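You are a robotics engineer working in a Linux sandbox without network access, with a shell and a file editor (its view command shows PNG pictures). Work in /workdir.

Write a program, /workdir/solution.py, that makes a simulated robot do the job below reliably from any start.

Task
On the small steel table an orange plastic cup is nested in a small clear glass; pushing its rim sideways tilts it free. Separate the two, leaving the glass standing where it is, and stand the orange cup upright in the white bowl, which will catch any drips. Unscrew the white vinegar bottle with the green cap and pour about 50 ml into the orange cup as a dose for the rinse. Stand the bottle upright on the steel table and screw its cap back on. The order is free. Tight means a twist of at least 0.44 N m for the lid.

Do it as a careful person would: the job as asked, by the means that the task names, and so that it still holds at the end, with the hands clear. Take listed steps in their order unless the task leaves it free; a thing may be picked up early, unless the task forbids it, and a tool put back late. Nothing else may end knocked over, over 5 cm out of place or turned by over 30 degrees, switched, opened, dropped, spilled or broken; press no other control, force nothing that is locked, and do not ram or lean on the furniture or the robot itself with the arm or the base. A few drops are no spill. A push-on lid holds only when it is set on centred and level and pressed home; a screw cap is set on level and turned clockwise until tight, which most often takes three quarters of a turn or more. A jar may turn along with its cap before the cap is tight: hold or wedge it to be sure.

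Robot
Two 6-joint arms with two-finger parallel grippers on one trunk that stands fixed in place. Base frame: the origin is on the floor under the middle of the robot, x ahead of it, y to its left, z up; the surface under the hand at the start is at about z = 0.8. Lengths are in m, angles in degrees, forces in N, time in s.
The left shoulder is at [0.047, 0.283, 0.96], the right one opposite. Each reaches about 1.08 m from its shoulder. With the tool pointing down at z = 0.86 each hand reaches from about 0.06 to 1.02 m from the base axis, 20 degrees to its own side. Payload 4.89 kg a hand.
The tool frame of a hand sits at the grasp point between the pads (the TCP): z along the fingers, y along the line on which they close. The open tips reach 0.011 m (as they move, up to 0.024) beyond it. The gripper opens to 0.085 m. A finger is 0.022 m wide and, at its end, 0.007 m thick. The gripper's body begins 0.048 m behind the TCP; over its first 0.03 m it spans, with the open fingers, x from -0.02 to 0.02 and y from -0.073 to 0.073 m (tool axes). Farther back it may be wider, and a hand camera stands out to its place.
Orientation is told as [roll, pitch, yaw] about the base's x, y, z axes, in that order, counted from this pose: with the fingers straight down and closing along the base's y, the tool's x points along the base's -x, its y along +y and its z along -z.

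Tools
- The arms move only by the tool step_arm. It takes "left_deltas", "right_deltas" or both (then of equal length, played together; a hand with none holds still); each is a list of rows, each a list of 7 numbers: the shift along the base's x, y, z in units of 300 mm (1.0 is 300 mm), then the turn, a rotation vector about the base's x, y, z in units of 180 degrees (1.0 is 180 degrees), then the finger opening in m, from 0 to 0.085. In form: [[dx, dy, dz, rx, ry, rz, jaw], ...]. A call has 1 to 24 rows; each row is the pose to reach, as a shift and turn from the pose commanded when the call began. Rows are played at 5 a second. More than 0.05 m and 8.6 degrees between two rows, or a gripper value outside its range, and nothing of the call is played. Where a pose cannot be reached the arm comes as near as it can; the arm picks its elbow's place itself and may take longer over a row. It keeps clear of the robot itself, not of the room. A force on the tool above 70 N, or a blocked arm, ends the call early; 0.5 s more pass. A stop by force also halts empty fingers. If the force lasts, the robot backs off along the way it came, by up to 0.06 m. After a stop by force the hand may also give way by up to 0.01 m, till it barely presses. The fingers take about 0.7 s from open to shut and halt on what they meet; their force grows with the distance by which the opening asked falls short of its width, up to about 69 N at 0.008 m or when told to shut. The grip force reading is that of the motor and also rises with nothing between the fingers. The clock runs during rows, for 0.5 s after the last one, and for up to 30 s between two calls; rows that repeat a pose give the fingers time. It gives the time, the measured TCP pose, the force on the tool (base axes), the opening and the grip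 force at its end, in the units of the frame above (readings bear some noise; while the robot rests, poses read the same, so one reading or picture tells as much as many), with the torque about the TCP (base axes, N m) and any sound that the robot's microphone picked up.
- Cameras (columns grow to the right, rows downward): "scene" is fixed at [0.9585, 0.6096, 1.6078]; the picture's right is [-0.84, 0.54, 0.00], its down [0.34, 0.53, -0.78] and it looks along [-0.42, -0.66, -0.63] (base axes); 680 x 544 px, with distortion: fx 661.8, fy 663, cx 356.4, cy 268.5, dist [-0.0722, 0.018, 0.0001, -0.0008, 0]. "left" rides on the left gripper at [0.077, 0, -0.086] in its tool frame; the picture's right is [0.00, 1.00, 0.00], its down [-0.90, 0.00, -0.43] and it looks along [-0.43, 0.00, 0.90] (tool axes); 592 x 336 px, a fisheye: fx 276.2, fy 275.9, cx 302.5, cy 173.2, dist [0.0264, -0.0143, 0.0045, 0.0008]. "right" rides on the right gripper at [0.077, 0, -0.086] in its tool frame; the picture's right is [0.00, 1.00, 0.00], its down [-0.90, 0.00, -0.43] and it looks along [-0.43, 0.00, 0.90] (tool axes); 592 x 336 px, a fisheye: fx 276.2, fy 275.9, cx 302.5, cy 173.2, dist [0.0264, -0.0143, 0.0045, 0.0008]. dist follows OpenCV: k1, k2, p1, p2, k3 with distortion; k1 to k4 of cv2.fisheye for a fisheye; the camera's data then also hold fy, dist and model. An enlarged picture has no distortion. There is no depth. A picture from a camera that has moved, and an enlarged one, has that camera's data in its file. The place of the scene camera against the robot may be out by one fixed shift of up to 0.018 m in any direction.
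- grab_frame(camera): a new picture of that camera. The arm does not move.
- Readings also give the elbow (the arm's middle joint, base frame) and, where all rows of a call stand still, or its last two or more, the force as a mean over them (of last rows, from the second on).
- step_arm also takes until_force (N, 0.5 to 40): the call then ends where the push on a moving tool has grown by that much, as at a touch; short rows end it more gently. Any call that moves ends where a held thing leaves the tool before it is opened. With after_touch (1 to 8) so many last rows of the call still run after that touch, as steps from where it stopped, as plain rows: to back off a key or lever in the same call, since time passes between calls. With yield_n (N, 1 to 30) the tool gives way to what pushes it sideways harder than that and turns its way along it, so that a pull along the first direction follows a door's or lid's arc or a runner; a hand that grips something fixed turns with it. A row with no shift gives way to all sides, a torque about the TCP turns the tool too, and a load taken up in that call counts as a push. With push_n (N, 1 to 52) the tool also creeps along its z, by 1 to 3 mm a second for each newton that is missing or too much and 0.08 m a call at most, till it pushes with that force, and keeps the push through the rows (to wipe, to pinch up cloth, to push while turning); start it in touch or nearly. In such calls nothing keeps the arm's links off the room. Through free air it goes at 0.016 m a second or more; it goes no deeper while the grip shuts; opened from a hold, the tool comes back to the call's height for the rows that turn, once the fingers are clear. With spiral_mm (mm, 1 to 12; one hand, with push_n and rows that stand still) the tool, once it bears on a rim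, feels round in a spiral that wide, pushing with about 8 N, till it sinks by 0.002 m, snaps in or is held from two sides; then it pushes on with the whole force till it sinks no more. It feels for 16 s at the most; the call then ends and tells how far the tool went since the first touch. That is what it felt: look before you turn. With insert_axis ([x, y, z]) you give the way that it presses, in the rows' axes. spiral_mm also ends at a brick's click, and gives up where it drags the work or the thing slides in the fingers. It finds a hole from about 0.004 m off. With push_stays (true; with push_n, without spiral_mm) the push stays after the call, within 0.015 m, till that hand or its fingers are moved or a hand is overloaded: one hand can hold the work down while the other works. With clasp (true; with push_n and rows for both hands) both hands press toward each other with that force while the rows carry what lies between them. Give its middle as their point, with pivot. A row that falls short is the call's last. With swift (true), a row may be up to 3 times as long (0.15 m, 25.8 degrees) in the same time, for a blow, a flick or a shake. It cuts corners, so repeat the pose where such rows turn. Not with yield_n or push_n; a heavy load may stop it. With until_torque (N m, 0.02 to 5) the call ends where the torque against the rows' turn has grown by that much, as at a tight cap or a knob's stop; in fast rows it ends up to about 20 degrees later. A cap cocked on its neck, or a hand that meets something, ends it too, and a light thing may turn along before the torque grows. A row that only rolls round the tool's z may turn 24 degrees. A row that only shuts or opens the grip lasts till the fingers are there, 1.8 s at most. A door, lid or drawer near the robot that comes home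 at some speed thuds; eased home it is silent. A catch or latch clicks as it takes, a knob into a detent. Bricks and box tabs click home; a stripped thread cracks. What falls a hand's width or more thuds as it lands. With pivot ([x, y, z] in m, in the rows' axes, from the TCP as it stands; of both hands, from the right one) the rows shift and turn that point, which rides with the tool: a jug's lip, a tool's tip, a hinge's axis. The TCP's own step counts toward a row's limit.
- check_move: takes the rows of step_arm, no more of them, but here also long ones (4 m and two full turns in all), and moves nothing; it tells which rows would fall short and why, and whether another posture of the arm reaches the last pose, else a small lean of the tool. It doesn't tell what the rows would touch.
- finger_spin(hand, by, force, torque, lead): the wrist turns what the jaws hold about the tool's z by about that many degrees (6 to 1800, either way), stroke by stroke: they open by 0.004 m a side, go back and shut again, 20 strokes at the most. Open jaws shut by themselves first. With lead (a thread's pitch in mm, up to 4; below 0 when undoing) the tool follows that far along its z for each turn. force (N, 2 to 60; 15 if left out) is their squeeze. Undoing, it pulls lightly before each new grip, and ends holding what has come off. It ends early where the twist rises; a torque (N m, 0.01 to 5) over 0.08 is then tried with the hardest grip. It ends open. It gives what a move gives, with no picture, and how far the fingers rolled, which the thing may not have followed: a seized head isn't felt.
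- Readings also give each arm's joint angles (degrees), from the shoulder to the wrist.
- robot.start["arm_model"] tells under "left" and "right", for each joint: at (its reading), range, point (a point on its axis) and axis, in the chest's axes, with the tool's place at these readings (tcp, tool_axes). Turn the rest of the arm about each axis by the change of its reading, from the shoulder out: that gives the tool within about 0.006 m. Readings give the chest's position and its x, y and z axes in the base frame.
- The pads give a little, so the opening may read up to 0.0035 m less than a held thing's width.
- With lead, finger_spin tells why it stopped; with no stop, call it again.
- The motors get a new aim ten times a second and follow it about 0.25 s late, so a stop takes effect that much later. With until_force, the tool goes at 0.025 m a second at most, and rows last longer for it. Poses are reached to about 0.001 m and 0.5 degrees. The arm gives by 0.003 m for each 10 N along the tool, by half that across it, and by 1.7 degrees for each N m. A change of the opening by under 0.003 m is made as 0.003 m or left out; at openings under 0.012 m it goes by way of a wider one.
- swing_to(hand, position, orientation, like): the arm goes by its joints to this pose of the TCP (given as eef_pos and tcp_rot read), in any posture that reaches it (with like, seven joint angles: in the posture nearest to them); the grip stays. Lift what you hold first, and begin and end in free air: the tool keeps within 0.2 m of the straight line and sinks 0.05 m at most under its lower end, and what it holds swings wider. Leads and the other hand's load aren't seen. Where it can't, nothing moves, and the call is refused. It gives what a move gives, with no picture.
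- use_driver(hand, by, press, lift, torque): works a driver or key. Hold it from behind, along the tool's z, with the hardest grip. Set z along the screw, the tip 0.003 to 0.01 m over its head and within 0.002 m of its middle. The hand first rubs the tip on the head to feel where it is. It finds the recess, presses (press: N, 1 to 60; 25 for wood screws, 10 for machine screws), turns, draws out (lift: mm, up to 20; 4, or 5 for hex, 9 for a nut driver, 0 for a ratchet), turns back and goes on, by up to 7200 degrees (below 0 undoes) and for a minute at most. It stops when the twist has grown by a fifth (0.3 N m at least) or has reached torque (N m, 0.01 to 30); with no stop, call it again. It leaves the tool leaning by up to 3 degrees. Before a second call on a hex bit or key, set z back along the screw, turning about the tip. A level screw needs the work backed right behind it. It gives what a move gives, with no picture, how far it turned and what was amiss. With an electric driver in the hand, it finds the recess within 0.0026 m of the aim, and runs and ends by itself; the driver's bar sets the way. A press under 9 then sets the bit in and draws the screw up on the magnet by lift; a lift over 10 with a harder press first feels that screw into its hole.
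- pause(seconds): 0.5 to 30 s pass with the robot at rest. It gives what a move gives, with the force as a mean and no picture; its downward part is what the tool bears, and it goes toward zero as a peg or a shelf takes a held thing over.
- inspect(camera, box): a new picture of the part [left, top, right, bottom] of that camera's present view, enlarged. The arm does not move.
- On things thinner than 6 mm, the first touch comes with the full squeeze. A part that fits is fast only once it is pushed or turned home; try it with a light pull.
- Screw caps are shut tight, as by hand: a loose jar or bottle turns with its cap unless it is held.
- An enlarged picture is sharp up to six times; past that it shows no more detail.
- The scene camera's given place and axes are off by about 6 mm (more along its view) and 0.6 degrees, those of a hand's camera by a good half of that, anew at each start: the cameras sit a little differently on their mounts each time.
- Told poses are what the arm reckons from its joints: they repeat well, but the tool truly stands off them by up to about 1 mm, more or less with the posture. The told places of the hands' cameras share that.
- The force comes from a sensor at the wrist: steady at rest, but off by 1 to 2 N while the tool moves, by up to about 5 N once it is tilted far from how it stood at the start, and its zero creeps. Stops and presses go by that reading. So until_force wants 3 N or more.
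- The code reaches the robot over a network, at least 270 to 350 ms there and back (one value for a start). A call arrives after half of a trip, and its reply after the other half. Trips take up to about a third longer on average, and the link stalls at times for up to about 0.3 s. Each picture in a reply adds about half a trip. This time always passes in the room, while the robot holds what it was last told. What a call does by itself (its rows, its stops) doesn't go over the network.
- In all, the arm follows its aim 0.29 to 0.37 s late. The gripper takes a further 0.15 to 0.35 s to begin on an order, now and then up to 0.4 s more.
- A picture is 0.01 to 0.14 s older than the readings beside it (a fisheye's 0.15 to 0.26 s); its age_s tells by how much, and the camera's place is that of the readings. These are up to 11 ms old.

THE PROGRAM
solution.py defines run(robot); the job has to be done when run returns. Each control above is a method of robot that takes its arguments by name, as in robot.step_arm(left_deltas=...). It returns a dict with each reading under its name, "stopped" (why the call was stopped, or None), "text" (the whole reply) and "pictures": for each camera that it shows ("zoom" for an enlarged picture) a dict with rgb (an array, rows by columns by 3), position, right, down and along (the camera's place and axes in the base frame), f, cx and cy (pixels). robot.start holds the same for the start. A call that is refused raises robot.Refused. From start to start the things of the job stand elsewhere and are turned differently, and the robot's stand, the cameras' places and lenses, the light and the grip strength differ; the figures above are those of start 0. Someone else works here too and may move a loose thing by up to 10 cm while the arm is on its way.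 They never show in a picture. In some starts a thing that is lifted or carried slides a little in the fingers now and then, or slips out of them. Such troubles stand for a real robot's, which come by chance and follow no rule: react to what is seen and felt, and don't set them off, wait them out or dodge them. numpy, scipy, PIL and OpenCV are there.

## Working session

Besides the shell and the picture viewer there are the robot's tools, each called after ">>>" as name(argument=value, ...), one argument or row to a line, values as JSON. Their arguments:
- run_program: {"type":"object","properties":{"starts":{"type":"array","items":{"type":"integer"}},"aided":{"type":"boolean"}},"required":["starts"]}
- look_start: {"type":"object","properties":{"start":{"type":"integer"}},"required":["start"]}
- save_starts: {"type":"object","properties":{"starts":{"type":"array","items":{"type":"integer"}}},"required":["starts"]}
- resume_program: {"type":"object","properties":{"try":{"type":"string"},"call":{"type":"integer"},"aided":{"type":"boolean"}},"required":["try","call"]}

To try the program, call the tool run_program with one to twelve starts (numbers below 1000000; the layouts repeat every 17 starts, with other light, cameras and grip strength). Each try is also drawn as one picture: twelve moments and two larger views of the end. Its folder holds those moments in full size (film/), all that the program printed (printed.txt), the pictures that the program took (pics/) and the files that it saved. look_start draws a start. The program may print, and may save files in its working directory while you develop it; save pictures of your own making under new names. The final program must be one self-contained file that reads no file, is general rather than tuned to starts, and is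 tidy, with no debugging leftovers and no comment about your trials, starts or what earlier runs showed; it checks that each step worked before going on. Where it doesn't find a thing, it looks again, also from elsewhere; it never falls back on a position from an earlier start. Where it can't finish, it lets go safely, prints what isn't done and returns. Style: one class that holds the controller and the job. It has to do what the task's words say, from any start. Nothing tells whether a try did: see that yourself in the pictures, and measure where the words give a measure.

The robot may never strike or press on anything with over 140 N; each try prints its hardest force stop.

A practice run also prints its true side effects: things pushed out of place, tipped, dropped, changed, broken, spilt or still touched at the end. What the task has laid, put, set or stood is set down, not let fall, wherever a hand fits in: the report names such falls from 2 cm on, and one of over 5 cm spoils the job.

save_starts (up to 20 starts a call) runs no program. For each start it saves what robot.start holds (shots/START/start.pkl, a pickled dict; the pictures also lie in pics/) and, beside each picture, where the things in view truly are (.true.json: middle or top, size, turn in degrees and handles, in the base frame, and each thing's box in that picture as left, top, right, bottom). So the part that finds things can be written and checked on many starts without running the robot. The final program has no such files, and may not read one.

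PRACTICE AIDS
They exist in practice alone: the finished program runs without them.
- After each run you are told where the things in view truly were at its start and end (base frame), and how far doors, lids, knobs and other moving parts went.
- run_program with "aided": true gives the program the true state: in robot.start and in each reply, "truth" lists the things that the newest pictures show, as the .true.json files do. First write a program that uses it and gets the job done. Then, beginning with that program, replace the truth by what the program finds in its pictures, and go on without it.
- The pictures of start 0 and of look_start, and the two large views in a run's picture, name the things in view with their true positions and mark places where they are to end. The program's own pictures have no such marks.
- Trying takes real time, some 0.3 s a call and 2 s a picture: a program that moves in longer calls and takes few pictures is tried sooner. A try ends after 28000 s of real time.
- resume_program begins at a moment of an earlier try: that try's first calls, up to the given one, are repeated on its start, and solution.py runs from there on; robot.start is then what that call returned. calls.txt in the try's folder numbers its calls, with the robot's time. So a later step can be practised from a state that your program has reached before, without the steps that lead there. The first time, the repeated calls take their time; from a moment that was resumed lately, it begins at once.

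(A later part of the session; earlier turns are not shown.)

```bash
cd /workdir && cat dev/p4_job.py dev/p9_log.py
```

```text
    # ------------------------------------------------------------ things in the hands

    def carry(self, hand, name, origin, axis):
        """Note that a hand holds a thing, whose reference point and axis are given in the tool frame."""
        self.held[name] = origin, axis
        self.load[hand] = stack_balls(origin, axis, dict(cup=CUP_BALLS, bottle=BOTTLE_BALLS, cap=CAP_BALLS)[name])

    def take(self, hand, name, place):
        p, rot = self.pose(hand)
        self.bias.pop(name, None)
        self.carry(hand, name, (place - p) @ rot, rot.T @ UP)

    def release(self, hand, name, opening=OPEN):
        self.held.pop(name, None)
        self.load[hand] = ()
        self.set_jaw(hand, opening)

    def placing(self, name, place, rot):
        """The tool pose, close to the axes rot, that has a held thing upright at a place."""
        origin, axis = self.held[name]
        rot = righted(rot, axis)
        return place - rot @ origin, rot

    def seen_in_hand(self, hand, name, mark):
        """Where a mark on a held thing is now, given where it was (both in the tool frame); None if it is not seen.

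        The mark is the middle of the cup's rim, of the bottle's collar or of the cap.
        """
        p, rot = self.pose(hand)
        centre, up = p + rot @ mark, rot @ self.held[name][1]
        if name == 'bottle':
            view = self.picture(hand, centre, 0.036)
            found = [collar_middle(view, outline) for outline in blobs(view, 'green', 2000, 9)]
        else:
            if name == 'cup':
                view = self.picture(hand, centre - 0.03 * up, 0.062)
                fits = [fit_outline(view, outline, CUP, centre, up) for outline in blobs(view, 'orange', 15000, 9)]
            else:
                view = self.picture(hand, centre, 0.036)
                middle, side = project(view, centre + np.outer([0, 0.012], rot[:, 1]))[:, 0]
                arcs = [outline[np.abs(outline[:, 0] - middle) < side - middle] for outline in blobs(view, 'green', 15000, 9)]
                fits = [fit_outline(view, arc, CAP, centre, up) for arc in arcs if len(arc) > 100]
            found = [place for place, _, borne in fits if borne > 0.45]
        found = [(place - p) @ rot for place in found]
        found = [seen for seen in found if np.linalg.norm(seen - mark) < 0.022 and abs(seen[1] - mark[1]) < 0.008]
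        return min(found, key=lambda seen: np.linalg.norm(seen - mark), default=None)

    def check_hold(self, hand, name):
        """Make sure that the hand still holds the thing, and see how far it has slid since the first such look."""
        low, high = dict(cup=(0.05, 0.067), bottle=(0.058, 0.07), cap=(0.03, 0.04))[name]
        if not self.holds(hand, low, high):
            raise RuntimeError(f'the {name} has slipped out of the fingers')
        origin, axis = self.held[name]
        rise = COLLAR_HEIGHT * (name == 'bottle')
        mark = origin + rise * axis
        seen = self.seen_in_hand(hand, name, mark + self.bias.get(name, 0.0))
        if seen is None:
            return False
        slide = (seen - self.bias.setdefault(name, seen - mark) - mark) * (1, 0, 1)
        if name == 'bottle':
            axis = unit(axis + 0.8 * (slide - (slide @ axis) * axis) / (COLLAR_HEIGHT - GRIP_HEIGHT))
        self.carry(hand, name, mark + slide - rise * axis, axis)
        return True

    # ------------------------------------------------------------ the cup

    def plan_cup(self):
        """The hand that moves the cup, and its axes at the glass and at the bowl."""
        options = []
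        for hand, (dip, roll) in itertools.product(HANDS, [(90, 0), *itertools.product((80, 70, 60), (0, 180))]):
            rots = np.array([pointing(azimuth, dip, roll) for azimuth in range(0, 360, 15)])
            ends = []
            for name in ('cup', 'bowl'):
                p = at_height(self.place[name], STOOD_RIM_Z) + np.outer([0, 0.045, 0.09], UP)
                q = arm_joints(hand, p, rots[:, None], 1)
                gap = self.gaps(hand, q, ('cup', name), OPEN, (), self.parked_balls(OTHER[hand])).min(1)
                ends.append((q[:, 0], np.where(gap > 0.008, 6000 * np.maximum(0.035 - gap, 0), 1e6)))
            (first, first_risk), (last, last_risk) = ends
            cost = (np.nan_to_num(np.abs(first[:, None] - last).sum(-1), nan=1e6) / 2 + 6 * (90 - dip)
                    + (first_risk + self.effort(hand, first) / 4)[:, None] + last_risk)
            a, b = np.unravel_index(cost.argmin(), cost.shape)
            options.append((cost[a, b], hand, rots[a], rots[b]))
        cost, *plan = min(options, key=lambda option: option[0])
        if cost >= 1e6:
            raise RuntimeError('neither hand reaches both the cup and the bowl')
        return plan

    def reach_cup(self):
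        """Bring open fingers round the cup's rim, following the cup if it is moved meanwhile."""
        for _ in range(4):
            hand, rot, at_bowl = self.plan_cup()
            self.calibrate(hand)
            self.park(OTHER[hand])
            self.travel(hand, (self.place['cup'] + 0.075 * UP, rot), wrist=1, rest=2)
            expected = self.place['cup']
            if self.spot(hand, 'cup', 0.02):
                self.line(hand, self.place['cup'] + 0.035 * UP, speed=0.08, rest=2)
                if (self.spot(hand, 'cup', 0.008) and not self.feel(hand, self.place['cup'] - 0.003 * UP, force=5)
                        and self.spot(hand, 'cup', 0.006)):
                    return hand, at_bowl
                self.line(hand, at_height(self.aim[hand][0], NESTED_RIM_Z + 0.075), speed=0.08)
            elif self.place['cup'] is expected:
                self.locate(hand, 'cup')
        raise RuntimeError('the fingers did not get round the cup')

    def free_cup(self, hand):
        """Grip the cup, push its rim sideways so that it tilts free, and lift it out of the glass."""
        self.set_jaw(hand, 0.057)
        if not self.holds(hand, 0.05, 0.067):
            raise RuntimeError('the cup is not between the fingers')
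        self.take(hand, 'cup', self.place['cup'])
        self.check_hold(hand, 'cup')
        self.place.setdefault('glass', self.place['cup'])
        p, rot = self.aim[hand]
        tilt = turn(np.cross(UP, rot[:, 1]), 4.0)
        heel = self.place['cup'] - CUP_HEIGHT * UP + CUP[1][1] * rot[:, 1]
        self.line(hand, heel + tilt @ (p - heel), tilt @ rot, speed=0.01, spin=6)
        self.line(hand, p + 0.025 * UP, rot, speed=0.03, spin=6, rest=0)
        self.line(hand, p + 0.085 * UP, speed=0.06, rest=2)
        del self.place['cup']
        self.check_hold(hand, 'cup')

    def stand_cup(self):
        hand, rot = self.reach_cup()
        self.free_cup(hand)
        self.glance(['bowl', 'bottle'])
        for attempt in range(6):
            over = at_height(self.place['bowl'], STOOD_RIM_Z + 0.08)
            self.travel(hand, self.placing('cup', over, rot), level=True, speed=0.12, rest=2)
            if self.spot(hand, 'bowl', 0.015):
                break
            if apart(self.place['bowl'], over) < 0.001:
                aside = over + 0.05 * (1 + attempt) * UP - 0.05 * at_height(rot[:, 0], 0)
                self.travel(hand, self.placing('cup', aside, rot), level=True, speed=0.12, rest=2)
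                self.spot(hand, 'bowl', 0.015)
        else:
            raise RuntimeError('the bowl is not under the cup')
        self.check_hold(hand, 'cup')
        rim = at_height(self.place['bowl'], STOOD_RIM_Z)
        self.line(hand, *self.placing('cup', rim + 0.06 * UP, rot), speed=0.06, rest=0)
        self.feel(hand, self.placing('cup', rim - 0.004 * UP, rot)[0], force=4)
        self.check_hold(hand, 'cup')
        p, rot = self.pose(hand)
        if (p + rot @ self.held['cup'][0])[2] > STOOD_RIM_Z + 0.006:
            raise RuntimeError('the cup does not reach the floor of the bowl')
        self.release(hand, 'cup')
        self.place['cup'] = rim
        self.line(hand, p + 0.075 * UP, speed=0.08, rest=2)
        if not self.spot(hand, 'cup', 0.02) or apart(self.place['cup'], self.place['bowl']) > 0.015:
            raise RuntimeError('the cup does not stand in the bowl')
        self.to_do.remove(STAND_CUP)

    # ------------------------------------------------------------ taking and opening the bottle

    def tippings(self, hand, wrist, rot, foot):
        """Clear ways to tip the bottle over the cup, best first: (cost, azimuth, tool axes before, joints before).

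        rot are any tool axes with the bottle vertical, and foot is the middle of its foot in the tool frame.
        """
        axis = rot.T @ UP
        scene = dict(jaw=0.064, load=stack_balls(foot, axis, BOTTLE_BALLS), other=self.parked_balls(OTHER[hand]))
        facing = np.degrees(np.arctan2(rot[1, 2], rot[0, 2]))
        sides = np.array([-110, -90, -70, -50, 50, 70, 90, 110])
        found = []
        for towards in range(0, 360, 15):
            uprights = np.array([turn(UP, towards + side - facing) @ rot for side in sides])
            p, rots = pour_poses(self.place['cup'], towards, uprights, foot + MOUTH_HEIGHT * axis, TILTS)
            room = self.path_gap(hand, (p, rots), wrist, ignore=('bottle', 'cup', 'bowl', 'table'), **scene)
            for k in np.flatnonzero(room > 0.012):
                if self.path_gap(hand, (p[k], rots[k]), wrist, ignore=('bottle',), **scene) > 0.005:
                    q = arm_joints(hand, p[k], rots[k], wrist)
                    cost = (4000 * max(0.045 - room[k], 0) + 1.5 * abs(abs(sides[k]) - 90)
                            + np.ptp(q[:, :5], axis=0).sum() / 4 + 2 * max(35 - np.abs(q[:, 4]).min(), 0))
                    found.append((cost, towards, uprights[k], q[0]))
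        return sorted(found, key=lambda way: way[0])

    def cap_axes(self, hand, holding):
        """Tool axes, pointing down, for work on the cap while the other arm has the joint set holding.

        Also gives the least clearance as the hand turns about the cap.
        """
        rots, _ = overhead((90,), range(0, 360, 20))
        p = at_height(self.place['bottle'], CAP_Z + 0.012) + np.outer([0, 0.03, 0.06], UP)
        q = arm_joints(hand, p, rots[:, None], 1)
        roll = np.nan_to_num(np.abs(q[:, 0, 5]))
        gap = self.gaps(hand, q[roll < 160], ('bottle',), 0.056, (), padded(*robot_balls(OTHER[hand], holding, 0.064)))
        return rots[roll.argmin()], gap.min()

    def plan_bottle(self):
        """The hand that takes the bottle from the side, its wrist's posture and its axes."""
        grip = at_height(self.place['bottle'], TABLE_Z + GRIP_HEIGHT)
        options = []
        for hand, wrist, dip in itertools.product(HANDS, (-1, 1), (5, 12)):
            rots = np.array([pointing(azimuth, dip) for azimuth in range(-180, 180, 10)])
            inwards = np.array([0.11, 0.07, 0.035, 0, 0, 0])[:, None] * rots[:, None, :, 2]
            p = grip - inwards + np.outer([0, 0, 0, 0, 0.05, 0.10], UP)
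            scene = dict(ignore=('bottle',), jaw=OPEN, load=(), other=self.parked_balls(OTHER[hand]))
            room = self.path_gap(hand, (p, rots[:, None]), wrist, **scene)
            usable = np.flatnonzero(room > 0.01)
            ways = self.tippings(hand, wrist, rots[0], -GRIP_HEIGHT * UP @ rots[0]) if len(usable) else []
            for k in usable if ways else ():
                q = arm_joints(hand, p[k], rots[k], wrist)
                cost, towards, upright, _ = min(ways, key=lambda way: way[0] + np.abs(way[3] - q[-1]).sum() / 3)
                cost += (np.abs(arm_joints(hand, *self.first_tip(towards, upright, rots[k]), wrist) - q[-1]).sum() / 3
                         + 5000 * max(0.04 - room[k], 0) + 2 * max(35 - np.abs(q[:, 4]).min(), 0)
                         + 5 * dip + 100 * (hand == 'right'))
                options.append((cost, hand, wrist, rots[k], q[3], towards, upright))
        for _, hand, wrist, rot, q, towards, upright in sorted(options, key=lambda option: option[0]):
            if self.cap_axes(OTHER[hand], q)[1] < 0.012:
                continue
            load = stack_balls(-GRIP_HEIGHT * UP @ rot, UP @ rot, BOTTLE_BALLS)
            if self.route(hand, (grip + 0.03 * UP, rot), self.first_tip(towards, upright, rot), wrist, level=True,
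                          ignore=('bottle',), jaw=0.064, load=load, other=self.parked_balls(OTHER[hand])) is not None:
                return hand, wrist, rot
        return None

    def first_tip(self, towards, upright, rot):
        p, rots = pour_poses(self.place['cup'], towards, upright, (MOUTH_HEIGHT - GRIP_HEIGHT) * UP @ rot, TILTS[:1])
        return p[0], rots[0]

    def take_bottle(self):
        """Grip the standing bottle from the side, with the other hand looking on from above."""
        for _ in range(4):
            self.glance(['bottle', 'bowl', 'cup'])
            plan = self.plan_bottle()
            if plan is None:
                raise RuntimeError('the bottle stands where the two hands cannot work on it')
            hand, wrist, rot = plan
            self.holder, self.helper = hand, OTHER[hand]
            self.calibrate(self.helper)
            self.park(self.helper)
            grip = at_height(self.place['bottle'], TABLE_Z + GRIP_HEIGHT)
            self.travel(hand, (grip - 0.11 * rot[:, 2], rot), wrist=wrist)
            above, _ = self.cap_axes(self.helper, arm_joints(hand, grip, rot, wrist))
            self.travel(self.helper, (at_height(grip, CAP_Z + 0.07), above), wrist=1, rest=2)
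            if not self.spot(self.helper, 'bottle', 0.012):
                continue
            grip = at_height(self.place['bottle'], TABLE_Z + GRIP_HEIGHT)
            self.line(hand, grip - 0.055 * rot[:, 2], speed=0.08)
            if self.spot(self.helper, 'bottle', 0.003) and not self.feel(hand, grip, force=6) and self.spot(self.helper, 'bottle', 0.004):
                self.grip_bottle()
                return
            self.line(hand, grip - 0.11 * rot[:, 2], speed=0.08)
        raise RuntimeError('the fingers did not get round the bottle')

    def grip_bottle(self):
        self.set_jaw(self.holder, 0.072)
        self.set_jaw(self.holder, 0.054)
        if not self.holds(self.holder, 0.058, 0.07):
            raise RuntimeError('the bottle is not between the fingers')
        self.take(self.holder, 'bottle', at_height(self.place['bottle'], TABLE_Z))
        self.grip_axes = self.aim[self.holder][1]

    def spin(self, by, force, torque):
        """Turn the cap with the helping hand, following its thread; gives the reply."""
        hand = self.helper
        reply = self.call('finger_spin', hand=hand, by=by, force=force, torque=torque, lead=3 * np.sign(by))
        self.aim[hand] = self.pose(hand)
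        return reply

    def onto_cap(self, z):
        """Bring the helping hand's open fingers round the cap on the bottle."""
        hand = self.helper
        self.set_jaw(hand, 0.056)
        if self.feel(hand, at_height(self.place['bottle'], z + 0.012), force=6):
            self.line(hand, self.aim[hand][0] + 0.05 * UP, speed=0.08)
< truncated lines 267-306 >
...balls(self.holder, postures)
        gap = self.gaps(hand, q, ('bottle',), other=(middles.reshape(-1, 3), np.tile(radii, len(postures))))
        over_cup = np.linalg.norm((p - self.place['cup'])[:, :2], axis=1) < 0.07
        cost = (self.effort(hand, q) / 4 + 5000 * np.maximum(0.04 - gap, 0) + 800 * choices[:, 2] + 100 * over_cup
                + np.abs(choices[:, 0]) / 3 + np.where(gap > 0.015, 0, 1e6))
        return (p[cost.argmin()], rot[cost.argmin()]) if cost.min() < 1e6 else None

    def tip_path(self, tilts):
        foot, axis = self.held['bottle']
        towards, upright = self.tipping
        return pour_poses(self.place['cup'], towards, righted(upright, axis), foot + MOUTH_HEIGHT * axis, np.asarray(tilts, float))

    def tip(self, tilt, spin=18.0):
        p, rot = self.tip_path(np.linspace(self.tilt, tilt, int(abs(tilt - self.tilt) / 4) + 2)[1:])
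        start = tuple(part[None] for part in self.aim[self.holder])
        self.tilt = tilt
        self.follow(self.holder, joined(start, (p, rot)), speed=0.08, spin=spin, rest=0)

    def bring_bottle(self):
        """Lift the bottle, hold it upright beside the bowl, and put the other hand where it looks into the cup."""
        hand = self.holder
        self.park(self.helper)
        for _ in range(4):
            self.glance(['cup', 'bowl'])
            foot, axis = self.held['bottle']
            ways = self.tippings(hand, self.wrist(hand), righted(self.aim[hand][1], axis), foot)
            ways.sort(key=lambda way: way[0] + np.abs(way[3] - self.joints(hand)).sum() / 3)
            if self.tilt is None:
                self.line(hand, self.aim[hand][0] + 0.03 * UP, speed=0.04)
                self.tilt = 0.0
                self.check_hold(hand, 'bottle')
            for _, towards, upright, _ in ways[:25]:
                self.tipping = towards, upright
                p, rot = self.tip_path(TILTS)
                watch = self.watching_pose(towards, arm_joints(hand, p, rot, self.wrist(hand)))
                path = watch and self.route(hand, self.aim[hand], (p[0], rot[0]), self.wrist(hand), True, ignore=('bottle',))
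                if path is not None:
                    break
            else:
                raise RuntimeError('there is no room to pour')
            self.follow(hand, path, speed=0.1, spin=25)
            self.check_hold(hand, 'bottle')
            self.travel(self.helper, watch, ignore=('bottle',), rest=2)
            view = self.picture(self.helper, self.place['cup'] - 0.012 * UP, 0.058)
            seen = self.sight(view, 'cup', 0.015)
            if seen is not None:
                self.place['cup'] = seen['place']
                return view
            self.note([self.picture(self.helper)], ['cup', 'bowl'])
            self.park(self.helper)
        raise RuntimeError('the cup is not where it is looked for')

    def gauge(self):
        """Look how much is in the cup."""
        view = self.picture(self.helper, self.place['cup'] - 0.012 * UP, 0.058)
        if not stands_still(view, self.dry_cup, self.place['cup']):
            raise RuntimeError('the cup has been moved')
        self.poured = liquid_in_cup(view, self.dry_cup, self.place['cup'])

    def let_run(self):
        """Tip the bottle until a thin stream runs, and keep it thin until the dose is all but in the cup."""
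        seen, steady = [], self.now['time']
        for _ in range(200):
            self.gauge()
            now = self.now['time']
            seen = [entry for entry in seen[:-1] if entry[0] > now - 1.5] + seen[-1:] + [(now, self.poured)]
            flow = np.polyfit(*np.transpose(seen), 1)[0] if len(seen) > 1 else 0.0
            if self.poured + self.RUN_ON * max(flow, 0.0) >= self.DOSE:
                return
            wanted = np.interp(self.poured, [25, 45], [3.5, 1.5])
            step = np.interp(self.tilt, [55, 78], [3.0, 1.4])
            if self.poured == 0:
                change = step
            elif now > steady + 1.5 and flow < wanted:
                change = step * (0.6 if flow < 0.5 else 0.3)
            elif now > steady + 0.5 and flow > 2 * wanted + 2:
                change = -0.5 * step
            else:
                continue
            if self.tilt + change > TILTS[-1]:
                raise RuntimeError('the bottle has run dry')
            self.tip(self.tilt + change)
            steady = self.now['time']
        raise RuntimeError('the vinegar does not run')

    def pour(self):
        self.dry_cup = self.bring_bottle()
        self.tip(DRY_TILT)
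        self.check_hold(self.holder, 'bottle')
        while self.poured < self.DOSE - 4:
            self.let_run()
            running = self.tilt
            self.tip(running - 8, spin=30)
            self.call('pause', seconds=1.5)
            self.gauge()
            if self.poured < self.DOSE - 4:
                self.tip(running - 1.5, spin=6)
        self.to_do.remove(POUR)

    def return_bottle(self):
        """Right the bottle, stand it where it stood, let it settle, and grip it again."""
        hand = self.holder
        if self.tilt > 0:
            self.tip(0.0)
        self.park(self.helper)
        self.check_hold(hand, 'bottle')
        stand = at_height(self.place['bottle'], TABLE_Z)
        self.travel(hand, self.placing('bottle', stand + 0.03 * UP, self.grip_axes), level=True, ignore=('bottle',), speed=0.1, spin=25)
        self.check_hold(hand, 'bottle')
        self.line(hand, *self.placing('bottle', stand + 0.015 * UP, self.grip_axes), speed=0.04, rest=0)
        if not self.feel(hand, self.aim[hand][0] - 0.035 * UP, force=7, speed=0.012):
            raise RuntimeError('the bottle does not meet the table')
        self.tilt = None
        self.set_jaw(hand, 0.068)
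        self.release(hand, 'bottle', 0.08)
        self.line(hand, at_height(self.aim[hand][0], TABLE_Z + GRIP_HEIGHT), self.grip_axes, speed=0.03, spin=10)
        self.grip_bottle()

    # ------------------------------------------------------------ closing the bottle

    def line_up_cap(self):
        """Hold the cap level and centred over the bottle's mouth."""
        hand = self.helper
        rot, _ = self.cap_axes(hand, self.joints(self.holder))
        self.travel(hand, self.placing('cap', at_height(self.place['bottle'], SEATED_CAP_Z + 0.055), rot), ignore=('bottle',), rest=2)
        for _ in range(5):
            before = self.aim[hand][0]
            if not self.check_hold(hand, 'cap') or not self.spot(self.helper, 'bottle', 0.02):
                raise RuntimeError('the cap and the neck are not both seen')
            goal = self.placing('cap', at_height(self.place['bottle'], SEATED_CAP_Z + 0.035), self.aim[hand][1])
            self.line(hand, goal[0] + (self.aim[hand][0] - self.pose(hand)[0]), goal[1], speed=0.04, spin=10, rest=2)
            if np.linalg.norm(self.aim[hand][0] - before) < 0.0008:
                return

    def cap_height(self):
        p, rot = self.pose(self.helper)
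        return (p + rot @ self.held['cap'][0])[2]

    def seat_cap(self):
        hand = self.helper
        for _ in range(4):
            self.line_up_cap()
            over = self.aim[hand][0]
            self.line(hand, over - 0.014 * UP, speed=0.04, rest=0)
            self.feel(hand, over - 0.039 * UP, force=5, speed=0.008)
            self.check_hold(hand, 'cap')
            if self.cap_height() > SEATED_CAP_Z + 0.004:
                self.play(hand, *(np.array([part] * 3) for part in self.aim[hand]), push_n=8, spiral_mm=4)
                self.check_hold(hand, 'cap')
            if self.cap_height() < SEATED_CAP_Z + 0.003:
                self.release(hand, 'cap', 0.056)
                self.cap = 'on'
                return
            self.line(hand, over, speed=0.04)
        raise RuntimeError('the cap does not sit down on the neck')

    def tighten(self):
        hand = self.helper
        self.line(hand, at_height(self.place['bottle'], SEATED_CAP_Z + 0.011), righted(self.aim[hand][1], -UP), speed=0.02, spin=10)
        for _ in range(4):
            if 'torque asked' in self.spin(720, 30, 0.7)['text']:
                break
        else:
            raise RuntimeError('the cap does not get tight')
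        self.jaw[hand] = 0.056
        self.line(hand, at_height(self.place['bottle'], CAP_Z + 0.06), speed=0.05, rest=2)
        self.place['bottle'] = at_height(self.place['bottle'], CAP_Z)
        if not self.spot(self.helper, 'bottle', 0.003):
            raise RuntimeError('the cap does not sit level on the bottle')
        self.to_do.remove(CLOSE_BOTTLE)

    def leave_bottle(self):
        hand = self.holder
        self.set_jaw(hand, 0.068)
        self.release(hand, 'bottle')
        self.line(hand, self.aim[hand][0] - 0.11 * self.aim[hand][1][:, 2], speed=0.08)

    # ------------------------------------------------------------ the job

    def next_step(self):
        """The step that comes next, by the state that things are in; None when all is done."""
        if 'bowl' not in self.place:
            return self.get_bearings
        if STAND_CUP in self.to_do:
            return self.stand_cup
        if CLOSE_BOTTLE not in self.to_do:
            return self.leave_bottle if 'bottle' in self.held else None
        if 'bottle' not in self.held:
            return self.take_bottle
        if POUR in self.to_do:
            return self.unscrew if self.cap == 'on' else self.pour
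        if self.tilt is not None:
            return self.return_bottle
        return self.tighten if self.cap == 'on' else self.seat_cap

    def work(self):
        while (step := self.next_step()) is not None:
            step()
        self.park(self.helper)
        self.park(self.holder, self.wrist(self.holder))


def run(robot):
    VinegarDose(robot).work()


# ---- dev logging
import time as _time, traceback as _tb
np.set_printoptions(precision=4, suppress=True, linewidth=220)
_N = dict(bottle='cleaning vinegar bottle', cup='dosing cup', bowl='breakfast bowl', mug='breakfast cup', cap='lid', glass='small glass')
_T0=_time.time()
RESUME = None
class Logged(VinegarDose):
    def __init__(s, robot):
        s.truth = {}; s.n = 0; s.depth = 0; s.upd(robot.start); super().__init__(robot)
    def upd(s, r):
        for t in r.get('truth', []):
            if t['name'] == 'lid' and t['centre'][0] > 0.8 and abs(t['centre'][2] - 1.11) < 0.03: continue
            old = s.truth.get(t['name'])
            if old is not None and 'centre' in t and t['name'] in (_N['bowl'], _N['glass'], _N['mug']) and apart(old['centre'], t['centre']) > 0.003:
                s.say('!! moved', t['name'], old['centre'], t['centre'])
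            s.truth[t['name']] = t; t['n'] = s.n
    def say(s, *a): print(f"[{s.n} {getattr(s,'now',{}).get('time',0):.0f} r{_time.time()-_T0:.0f}]" + ' ' * s.depth, *a, flush=True)
    def call(s, control, **k):
        r = super().call(control, **k); s.n += 1; s.upd(r)
        if r.get('stopped') or r.get('heard'): s.say('  stop:', str(r.get('stopped'))[:150], '| heard:', r.get('heard'))
        if control in ('finger_spin', 'check_move') or 'spiral_mm' in k: s.say('  ', control, {a: b for a, b in r.items() if not a.startswith(('left', 'right', 'chest')) and a not in ('text', 'truth', 'pictures', 'stopped')}, r[s.helper + '_eef_pos'], r[s.helper + '_width'], s.truth.get('lid', {}).get('centre'), '| rolled', r.get('fingers rolled'))
        return r
    def tr(s, name):
        t = s.truth.get(_N[name])
        return None if t is None or t['n'] < s.n - 1 else t
    def sight(s, view, name, within=None):
        f = super().sight(view, name, within)
        if s.n:
            t = s.truth.get(_N[name])
            s.say('  see', name, view['camera'], within, 'none' if f is None else f"{f['place']} sc {f['score']:.2f} dz {1000*(f['free'][2]-f['place'][2]):.1f}" + ('' if t is None else f" err {np.round((f['place']-t['centre'])[:2]*1000,1)}"))
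        return f
    def picture(s, *a, **k):
        s.last = super().picture(*a, **k); return s.last
    def dump(s, tag, **k):
        import pickle
        v = dict(s.last); v['rgb'] = cv2.imencode('.png', v['rgb'])[1]
        pickle.dump(dict(view=v, truth={n: s.truth.get(m) for n, m in _N.items()}, n=s.n, now={a: b for a, b in s.now.items() if a not in ('pictures', 'truth')}, error=dict(s.error), place=dict(s.place), **k), open(f'd{s.n:03d}_{tag}.pkl', 'wb'))
    def next_step(s):
        import pickle
        state = {k: v for k, v in s.__dict__.items() if k not in ('robot', 'now', 'last')}
        pickle.dump(state, open(f's{s.n:03d}.pkl', 'wb')); return super().next_step()
    def seen_in_hand(s, hand, name, mark):
        r = super().seen_in_hand(hand, name, mark); s.dump(name, pose=s.pose(hand), held=s.held[name], seen=r); return r
    def check_hold(s, hand, name):
        r = super().check_hold(hand, name); o, a = s.held[name]; p, R = s.pose(hand); t = s.tr(name)
        c = p + R @ (o + dict(cup=-0.035, bottle=0.104, cap=0)[name] * a)
        s.say('  hold', name, r, f'w {s.width(hand):.4f}', np.round(o * 1000, 1), np.round(a, 3), f'tilt {np.degrees(np.arccos(min(1,(R@a)[2]))):.1f}',
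              '' if t is None else f"err {np.round((c-t['centre'])*1000,1)} true tilt {t['tilt']} true in tool {np.round((t['centre']-p)@R*1000,1)}")
        return r
    def fit_camera(s, camera, sightings, known=None):
        r = super().fit_camera(camera, sightings, known); s.say('  camera', camera, np.round(s.error[camera] * 1000, 1), f'miss {r*1000:.2f}'); return r
    def plan_cup(s):
        s.say('  table', s.table, s.truth.get('ware table', {}).get('top')); return super().plan_cup()
    def gauge(s):
        r = super().gauge(); s.dump('gauge', tilt=s.tilt, ml=s.poured); s.say(f"  t {s.now['time']:.1f} tilt {s.tilt:.1f} ml {s.poured:.1f} fz {s.now[s.holder+'_contact_force'][2]} true tilt {s.truth[_N['bottle']]['tilt']}")
def _wrap(name):
    def f(s, *a, **k):
        s.say(name, *[x for x in a if isinstance(x, str)]); s.depth += 1
        try: return getattr(super(Logged, s), name)(*a, **k)
        except Exception as e: s.say('raised', repr(e)[:160]); raise
        finally: s.depth -= 1
    setattr(Logged, name, f)
for _n in 'get_bearings calibrate locate survey stand_cup reach_cup free_cup take_bottle unscrew bring_bottle pour return_bottle seat_cap line_up_cap tighten leave_bottle flip_wrist recover give_up fetch_cap move_bottle'.split():
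    if hasattr(VinegarDose, _n): _wrap(_n)
def run(robot):
    if RESUME:
        import pickle
        job = Logged.__new__(Logged); job.__dict__.update(pickle.load(open(RESUME, 'rb'))); job.robot = robot; job.now = robot.start
    else: job = Logged(robot)
    try: job.work()
    except Exception as e: print('CRASH', repr(e), [(f.name, f.lineno) for f in _tb.extract_tb(e.__traceback__) if f.name != 'f'])
    print('.' * 10)
    print('END', job.to_do, f'poured {job.poured:.1f} t {job.now["time"]:.0f} calls {job.n} cpu {_time.process_time():.0f}')
```

```bash
cd /workdir && sed -n 260,312p dev/p4_job.py; cat dev/mock.py; cat dev/lib.py; cat sub.py build.sh; ls runs | tail -20
```

```text
    def onto_cap(self, z):
        """Bring the helping hand's open fingers round the cap on the bottle."""
        hand = self.helper
        self.set_jaw(hand, 0.056)
        if self.feel(hand, at_height(self.place['bottle'], z + 0.012), force=6):
            self.line(hand, self.aim[hand][0] + 0.05 * UP, speed=0.08)
            raise RuntimeError('the fingers met the cap on their way down')

    def unscrew(self):
        hand = self.helper
        rot, _ = self.cap_axes(hand, self.joints(self.holder))
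        self.travel(hand, (at_height(self.place['bottle'], CAP_Z + 0.06), rot), wrist=1, rest=2)
        if not self.spot(self.helper, 'bottle', 0.015):
            raise RuntimeError('the cap is not seen on the bottle')
        self.take(self.holder, 'bottle', at_height(self.place['bottle'], TABLE_Z))
        self.line(hand, at_height(self.place['bottle'], CAP_Z + 0.045), speed=0.06, rest=0)
        self.onto_cap(CAP_Z)
        for force, torque in ((30, 1.5), (45, 2.0), (60, 3.0)):
            if 'come off' in self.spin(-720, force, torque)['text']:
                break
        else:
            self.set_jaw(hand, 0.056)
            raise RuntimeError('the cap does not come off')
        self.jaw[hand] = self.width(hand) - 0.004
        self.cap = 'held'
        self.take(hand, 'cap', self.pose(hand)[0] - 0.012 * UP)
        self.place['bottle'] = at_height(self.place['bottle'], TABLE_Z + COLLAR_HEIGHT)
        if self.feel(hand, self.aim[hand][0] + 0.035 * UP, force=8):
            raise RuntimeError('the cap still hangs on the bottle')
        self.check_hold(hand, 'cap')
        self.check_hold(self.holder, 'bottle')

    # ------------------------------------------------------------ pouring

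    def watching_pose(self, towards, postures):
        """A pose of the helping hand that shows its camera the inside of the cup, clear of the pouring arm."""
        hand = self.helper
        offset, axes = self.mount[hand]
        sight = axes @ np.array([0.0, -np.sin(0.30), np.cos(0.30)])
        in_tool = np.stack([np.cross(axes[:, 0], sight), axes[:, 0], sight], -1)
        choices = np.array(list(itertools.product(range(-120, 121, 20), range(0, 360, 30), (0.19, 0.23, 0.28))))
        looks = np.array([pointing(towards + side + 180, 60, roll) for side, roll, _ in choices])
        rot = looks @ in_tool.T
        p = self.place['cup'] - 0.012 * UP - choices[:, 2:] * looks[..., 2] - rot @ offset
        q = arm_joints(hand, p, rot, 1)
        middles, radii = self.balls(self.holder, postures)
        gap = self.gaps(hand, q, ('bottle',), other=(middles.reshape(-1, 3), np.tile(radii, len(postures))))
        over_cup = np.linalg.norm((p - self.place['cup'])[:, :2], axis=1) < 0.07
        cost = (self.effort(hand, q) / 4 + 5000 * np.maximum(0.04 - gap, 0) + 800 * choices[:, 2] + 100 * over_cup
                + np.abs(choices[:, 0]) / 3 + np.where(gap > 0.015, 0, 1e6))
        return (p[cost.argmin()], rot[cost.argmin()]) if cost.min() < 1e6 else None

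# kinematic mock: true places instead of pictures
import sys,pickle,json,time,traceback
for f in('p0_head','p1_vision','p2_arm'): exec(open(f'/workdir/dev/{f}.py').read())
exec(open('/workdir/dev/p3_ctl.py').read()+open('/workdir/dev/p4_job.py').read())
np.set_printoptions(precision=3,suppress=True,linewidth=200)
def layout(S):
    st=pickle.load(open(f'/workdir/shots/{S}/start.pkl','rb')); T={}
    for c in('scene','left','right'):
        for t in json.load(open(f'/workdir/shots/{S}/pics/000_{c}.true.json'))['things']: T.setdefault(t['name'],np.array(t.get('centre',t.get('top',[0,0,0])),float))
    P=dict(bottle=at_height(T['cleaning vinegar bottle'],CAP_Z),cup=at_height(T['dosing cup'],NESTED_RIM_Z),bowl=at_height(T['breakfast bowl'],BOWL_RIM[0]))
    if 'breakfast cup' in T: P['mug']=at_height(T['breakfast cup'],MUG_RIM[0])
    return st,T['ware table'],P
class Bot:
    class Refused(Exception): pass
    def __init__(s,st):
        s.start=st; s.r={k:v for k,v in st.items() if k!='pictures'}; s.rows=0; s.calls=0; s.cmd={}; s.job=None; s.mingap={}
        for h in HANDS: s.cmd[h]=(np.array(st[h+'_eef_pos']),Rotation.from_euler('xyz',st[h+'_tcp_rot'],degrees=True).as_matrix()@TOOL_DOWN)
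    def put(s,h,p,R,wrist=None):
        w=wrist or (1 if s.r[h+'_joint angles'][5]>0 else -1); q=arm_joints(h,p,R,w)
        if not np.isfinite(q).all() or (q<JOINT_LOW-5).any() or (q>JOINT_HIGH+5).any(): raise Exception(f'mock: {h} out of range {q} at {p}')
        s.cmd[h]=(p,R); s.r=dict(s.r); s.r[h+'_eef_pos']=list(p); s.r[h+'_tcp_rot']=list(Rotation.from_matrix(R@TOOL_DOWN).as_euler('xyz',degrees=True)); s.r[h+'_joint angles']=list(np.insert(q,2,0))
    def done(s,dt,**k):
        s.calls+=1; s.r=dict(s.r,time=s.r['time']+dt+0.85,stopped=None,text=''); s.r.update(k); return s.r
    def step_arm(s,left_deltas=None,right_deltas=None,**k):
        h='left' if left_deltas else 'right'; rows=np.array(left_deltas or right_deltas); assert 0<len(rows)<=24; p0,R0=s.cmd[h]; prev=np.zeros(7)
        for r in rows:
            assert np.linalg.norm(r[:3]-prev[:3])*0.3<=0.05,'row too long'
            assert np.degrees((Rotation.from_rotvec(r[3:6]*np.pi)*Rotation.from_rotvec(prev[3:6]*np.pi).inv()).magnitude())<=8.6,'turn too big'
            prev=r; s.put(h,p0+r[:3]*0.3,Rotation.from_rotvec(r[3:6]*np.pi).as_matrix()@R0)
        j=rows[-1,6]; s.r[h+'_width']={0.057:0.061,0.054:0.0635}.get(round(j,4),0.0347 if j<0.034 else j); s.rows+=len(rows)
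        return s.done(len(rows)*0.2)
    def pause(s,seconds): return s.done(seconds)
    def swing_to(s,hand,position,orientation,like):
        s.put(hand,np.array(position),Rotation.from_euler('xyz',orientation,degrees=True).as_matrix()@TOOL_DOWN,1 if like[5]>0 else -1); return s.done(4)
    def finger_spin(s,hand,by,**k):
        s.r[hand+'_width']=0.0347 if by<0 else 0.052; return s.done(20,text='come off torque asked')
class Mock(VinegarDose):
    def __init__(s,bot,tab,P): super().__init__(bot); s.P=P; s.tab=tab; s.vol=0; s.log=[]
    def picture(s,camera,middle=None,radius=None): s.robot.done(0); return s.camera_at(camera)
    def sight(s,view,name,within=None):
        if name not in s.P: return None
        p=s.P[name] if name!='cup' or 'glass' not in s.place else at_height(s.P['bowl'],STOOD_RIM_Z)
        if name=='bottle' and s.cap!='on': p=at_height(p,0.985)
        if within and apart(p,s.place[name])>within: return None
        return dict(place=p,free=p,score=1,view=view)
    def seen_in_hand(s,hand,name,mark): return mark
    def feel(s,hand,p,force=6,speed=0.02):
        if force==7: s.line(hand,s.aim[hand][0]-0.015*UP); return True
        return super().feel(hand,p,force,speed)
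    def gauge(s):
        s.vol=min(52,s.vol+max(0,s.tilt-95)*3); s.poured=s.vol; s.call('pause',seconds=0)
    def plan_cup(s):
        r=super().plan_cup(); s.log.append(f'cup:{r[0][0]} lean {np.degrees(np.arccos(-r[1][2,2])):.0f}'); return r
    def plan_bottle(s):
        t=time.time(); r=super().plan_bottle()
        if r: s.log.append(f'bot:{r[0][0]} w{r[1]} az {np.degrees(np.arctan2(r[2][1,2],r[2][0,2])):.0f} dip {-np.degrees(np.arcsin(r[2][2,2])):.0f} ({time.time()-t:.1f}s)')
        return r
    def bring_bottle(s):
        v=super().bring_bottle(); u=s.tipping[1]; s.log.append(f'to {s.tipping[0]} az {np.degrees(np.arctan2(u[1,2],u[0,2])):.0f}'); return v
def trial(S,seed=None,verbose=False):
    st,tab,P=layout(S); global find_table; find_table=lambda v:tab
    what=''
    if seed is not None:
        g=np.random.default_rng(seed); R=dict(bottle=0.033,cup=0.036,bowl=0.064,mug=0.05)
        while True:
            n=['bottle','cup','bowl'][g.integers(3)]; p=P[n]+heading(g.uniform(0,360))*g.uniform(0.05,0.1)
            if (np.abs(p-tab)[:2]<TABLE_HALF-R[n]).all() and all(apart(p,P[m])>R[n]+R[m]+0.02 for m in P if m!=n): break
        P[n]=p; what=n
    bot=Bot(st); m=Mock(bot,tab,P); t=time.time(); res='ok'
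    try: m.work()
    except Exception as e:
        res='FAIL '+str(e)[:90]+' @ '+'>'.join(f.name for f in traceback.extract_tb(e.__traceback__)[2:5])
        if verbose: traceback.print_exc()
    print(S,seed,what,'B',P['bottle'][:2],'W',P['bowl'][:2],'C',P['cup'][:2],res,'|',' '.join(m.log),f'| t {bot.r["time"]:.0f} calls {bot.calls} cpu {time.time()-t:.0f}',flush=True)
    return res=='ok'
if __name__=='__main__':
    a=sys.argv[1:]
    if a[0]=='r':
        print(sum(trial(k%17,k) for k in range(int(a[1]),int(a[2]))))
    elif a[0]=='v': trial(int(a[1])%17,int(a[1]) if len(a)>2 else None,True)
    else:
        for S in a: trial(int(S))
import sys,pickle,json,time,glob
for f in('p0_head','p1_vision','p2_arm'): exec(open(f'/workdir/dev/{f}.py').read())
np.set_printoptions(precision=4,suppress=True,linewidth=200)
def mk(p):
    ax=np.stack([p['right'],p['down'],p['along']],1); return dict(p,axes=ax,position=np.array(p['position']),told=(np.array(p['position']),ax))
def load(png):
    return mk(dict(json.load(open(png[:-4]+'.json')),rgb=cv2.imread(png)[...,::-1].copy()))
def dump(f):
    d=pickle.load(open(f,'rb')); d['view']['rgb']=cv2.imdecode(d['view']['rgb'],1); return d
def sub(f,a,b):
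    f='/workdir/dev/'+f; s=open(f).read(); assert s.count(a)==1,(f,s.count(a),a); open(f,'w').write(s.replace(a,b))
def cut(f,start,end,b):
    f='/workdir/dev/'+f; s=open(f).read(); i=s.index(start); j=s.index(end,i+1) if end else len(s); open(f,'w').write(s[:i]+b+s[j:])
#!/bin/bash
cd /workdir; cat dev/p0_head.py dev/p1_vision.py dev/p2_arm.py dev/p3_ctl.py dev/p4_job.py "$@" > solution.py; python3 -c "import ast;ast.parse(open('solution.py').read())"; wc -l solution.py
009_start0
010_start0
010_start1
010_start2
011_start1
012_start1
013_start1
014_start1
015_start0
015_start1
015_start2
015_start3
016_start0
016_start1
016_start2
016_start3
016_start5
016_start6
016_start7
016_start8
```

```bash
cd /workdir && grep -v "t .* tilt .* ml" runs/016_start0/printed.txt | cut -c1-220 | head -80; sed -n 55,80p runs/016_start0/calls.txt | cut -c1-250
```

```text
[0 0 r0] get_bearings
[1 3 r6]  calibrate right
[1 3 r6]   locate right bottle
[3 6 r14]      see bottle right 0.02 [0.5928 0.0348 1.    ] sc 0.99 dz 0.9 err [-0.2  1.8]
[5 9 r20]     see bottle right 0.02 [0.5933 0.0351 1.    ] sc 0.99 dz 0.9 err [0.3 2.1]
[7 12 r27]     see bottle right 0.02 [0.5943 0.035  1.    ] sc 0.99 dz 1.1 err [1.3 2. ]
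[9 15 r33]     see bottle right 0.02 [0.5951 0.0323 1.    ] sc 0.98 dz 1.2 err [ 2.1 -0.7]
[11 20 r42]     see bottle right 0.02 [0.5931 0.0299 1.    ] sc 0.98 dz 1.2 err [ 0.1 -3.1]
[11 20 r42]     camera right [-1.7 -1.1  1.3  0.  -2.6 -1.8] miss 0.14
[11 20 r42]     see bottle right 0.03 [0.5928 0.0325 1.    ] sc 0.99 dz -0.4 err [-0.2 -0.5]
[11 20 r42]  locate right bowl
[13 23 r47]     see bowl right 0.02 [0.4258 0.1313 0.853 ] sc 0.79 dz 0.0 err [-0.2 -0.7]
[15 28 r56]    see bottle scene 0.045 [0.605  0.0213 1.    ] sc 1.00 dz -0.5 err [ 12.  -11.7]
[15 28 r56]    see bowl scene 0.045 [0.4357 0.1223 0.853 ] sc 0.64 dz 0.0 err [ 9.7 -9.7]
[15 28 r56]    camera scene [11.4  1.8  5.4 -0.4  4.2  1.9] miss 1.05
[15 28 r56]    see cup scene None [0.74  0.161 0.878] sc 0.84 dz 0.0 err [0. 1.]
[15 28 r56]    see mug scene None [0.862 0.083 0.875] sc 0.89 dz 0.0 err [  2. -12.]
[15 28 r56] stand_cup
[15 28 r56]  reach_cup
[15 28 r56]     table [0.61  0.045 0.8  ] [0.6, 0.03, 0.8]
[15 28 r57]   calibrate left
[15 28 r57]    locate left bottle
[17 33 r66]       see bottle left 0.02 [0.5926 0.0354 1.    ] sc 0.99 dz 1.1 err [-0.4  2.4]
[19 36 r71]      see bottle left 0.02 [0.5923 0.0342 1.    ] sc 0.98 dz 1.2 err [-0.7  1.2]
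[21 39 r77]      see bottle left 0.02 [0.5935 0.0356 1.    ] sc 0.99 dz 1.2 err [0.5 2.6]
[23 42 r83]      see bottle left 0.02 [0.5941 0.0342 1.    ] sc 0.97 dz 2.1 err [1.1 1.2]
[25 47 r92]      see bottle left 0.02 [0.5945 0.0327 1.    ] sc 0.97 dz 2.0 err [ 1.5 -0.3]
[25 47 r92]      camera left [-0.2  1.   2.3 -1.6 -1.8 -1.7] miss 0.16
[25 47 r92]      see bottle left 0.03 [0.5933 0.0333 1.    ] sc 0.99 dz 0.4 err [0.3 0.3]
[28 54 r105]     see cup left 0.02 [0.7404 0.1606 0.878 ] sc 0.79 dz 0.0 err [0.4 0.6]
[30 57 r111]     see cup left 0.02 [0.7404 0.1601 0.878 ] sc 0.77 dz 0.0 err [0.4 0.1]
[32 60 r121]     see cup left 0.02 [0.7404 0.1597 0.878 ] sc 0.69 dz 0.0 err [ 0.4 -0.3]
[32 60 r121]  free_cup left
[34 64 r129]     hold cup False w 0.0612 [-0.1 -0.7 -2.6] [-0.003 -0.002 -1.   ] tilt 0.0 err [ 0.4 -1.3  0. ] true tilt 0 true in tool [ 1.   0.2 32.4]
[38 72 r150]     hold cup True w 0.0607 [-0.1 -0.7 -2.6] [-0.003 -0.002 -1.   ] tilt 0.3 err [ 0.1 -1.  -0.9] true tilt 1 true in tool [ 0.6  0.1 31.5]
[39 72 r153]    see bowl scene None none
[39 72 r153]    see bottle scene None [0.5939 0.0324 1.    ] sc 0.67 dz -17.7 err [ 0.9 -0.6]
[41 77 r167]    see bowl left 0.02 [0.4258 0.1322 0.853 ] sc 0.50 dz 0.0 err [-0.2  0.2]
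[42 77 r171]    hold cup True w 0.0596 [-0.7 -0.7 -2.1] [-0.003 -0.002 -1.   ] tilt 0.2 err [ 0.4 -0.9 -0.8] true tilt 1 true in tool [ 0.3 -0.3 32.1]
[44 84 r190]    stop: stopped in row 18 (left hand): the force on the tool changed by as much as was asked; the commanded pose now lies on the row's line, as far along as t | heard: None
[45 84 r193]    hold cup False w 0.0596 [-0.7 -0.7 -2.1] [-0.003 -0.002 -1.   ] tilt 0.2 err [-0.3 -1.  -1.5] true tilt 1 true in tool [-0.1  0.2 31.4]
[48 89 r206]    see cup left 0.02 [0.4271 0.1339 0.874 ] sc 0.75 dz 0.0 err [ 1.1 -0.1]
[48 89 r206] take_bottle
[49 89 r209]    see bottle scene None [0.5935 0.0318 1.    ] sc 0.98 dz -4.9 err [ 0.5 -1.2]
[49 89 r209]    see bowl scene None none
[49 89 r210]    see cup scene None [0.426 0.131 0.874] sc 0.54 dz 0.0 err [ 0. -3.]
[49 89 r211]  calibrate right
[49 89 r211]  flip_wrist left
[55 109 r251]    see bottle right 0.02 [0.5927 0.0323 1.    ] sc 0.99 dz -0.6 err [-0.3 -0.7]
[57 112 r256]    see bottle right 0.02 [0.5926 0.0323 1.    ] sc 0.99 dz -0.8 err [-0.4 -0.7]
[59 117 r266]    see bottle right 0.02 [0.5926 0.0323 1.    ] sc 0.99 dz -0.7 err [-0.4 -0.7]
[61 121 r272] unscrew
[63 122 r277]    see bottle right 0.02 [0.593  0.0323 1.    ] sc 0.99 dz -0.9 err [ 0.  -0.7]
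[67 154 r353]    stop: it has come off its thread and is still held | heard: None
[67 154 r353]     finger_spin {'time': 153.5, 'fingers rolled': -340.0, 'strokes': 3} [0.5932, 0.0328, 1.0203] 0.0352 [0.593, 0.033, 1.008] | rolled -340.0
[69 157 r363]    hold cap True w 0.0352 [ 0. -0. 12.] [-0.003  0.003 -1.   ] tilt 0.0 err [-0.4 -0.3 -0.2] true tilt 0 true in tool [ 0.4 -0.3 11.8]
[70 157 r366]    hold bottle True w 0.0651 [-109.8    0.2    9.4] [ 0.996  0.002 -0.085] tilt 0.0 err [ 0.  -0.7  0. ] true tilt 0 true in tool [-6.2 -0.3  0.7]
[70 157 r366] pour
[70 157 r366]  bring_bottle
[72 165 r387]     stop: stopped in row 8 (right hand): the held thing left the tool; the commanded pose is now the measured one | heard: thud
[72 165 r387]   raised RuntimeError('the right arm was stopped: stopped in row 8 (right hand): the held thing left the tool; the commanded pose is now the measured one')
[72 165 r387]  raised RuntimeError('the right arm was stopped: stopped in row 8 (right hand): the held thing left the tool; the commanded pose is now the measured one')
CRASH RuntimeError('the right arm was stopped: stopped in row 8 (right hand): the held thing left the tool; the commanded pose is now the measured one') [('run', 1551), ('work', 1473), ('pour', 1362), ('bring_bottle', 12
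..........
END ['pour the dose', 'stand the bottle up and screw its cap tight'] poured 0.0 t 165 calls 72 cpu 7
55 109.7 s inspect
56 112.0 s step_arm
57 112.3 s inspect
58 116.6 s step_arm
59 117.0 s inspect
60 118.9 s step_arm
61 120.8 s step_arm
62 122.3 s step_arm
63 122.7 s inspect
64 124.4 s step_arm
65 126.1 s step_arm
66 129.0 s step_arm
67 153.5 s finger_spin
68 156.6 s step_arm
69 156.9 s inspect
70 157.5 s inspect
71 162.6 s step_arm
72 165.0 s step_arm
```

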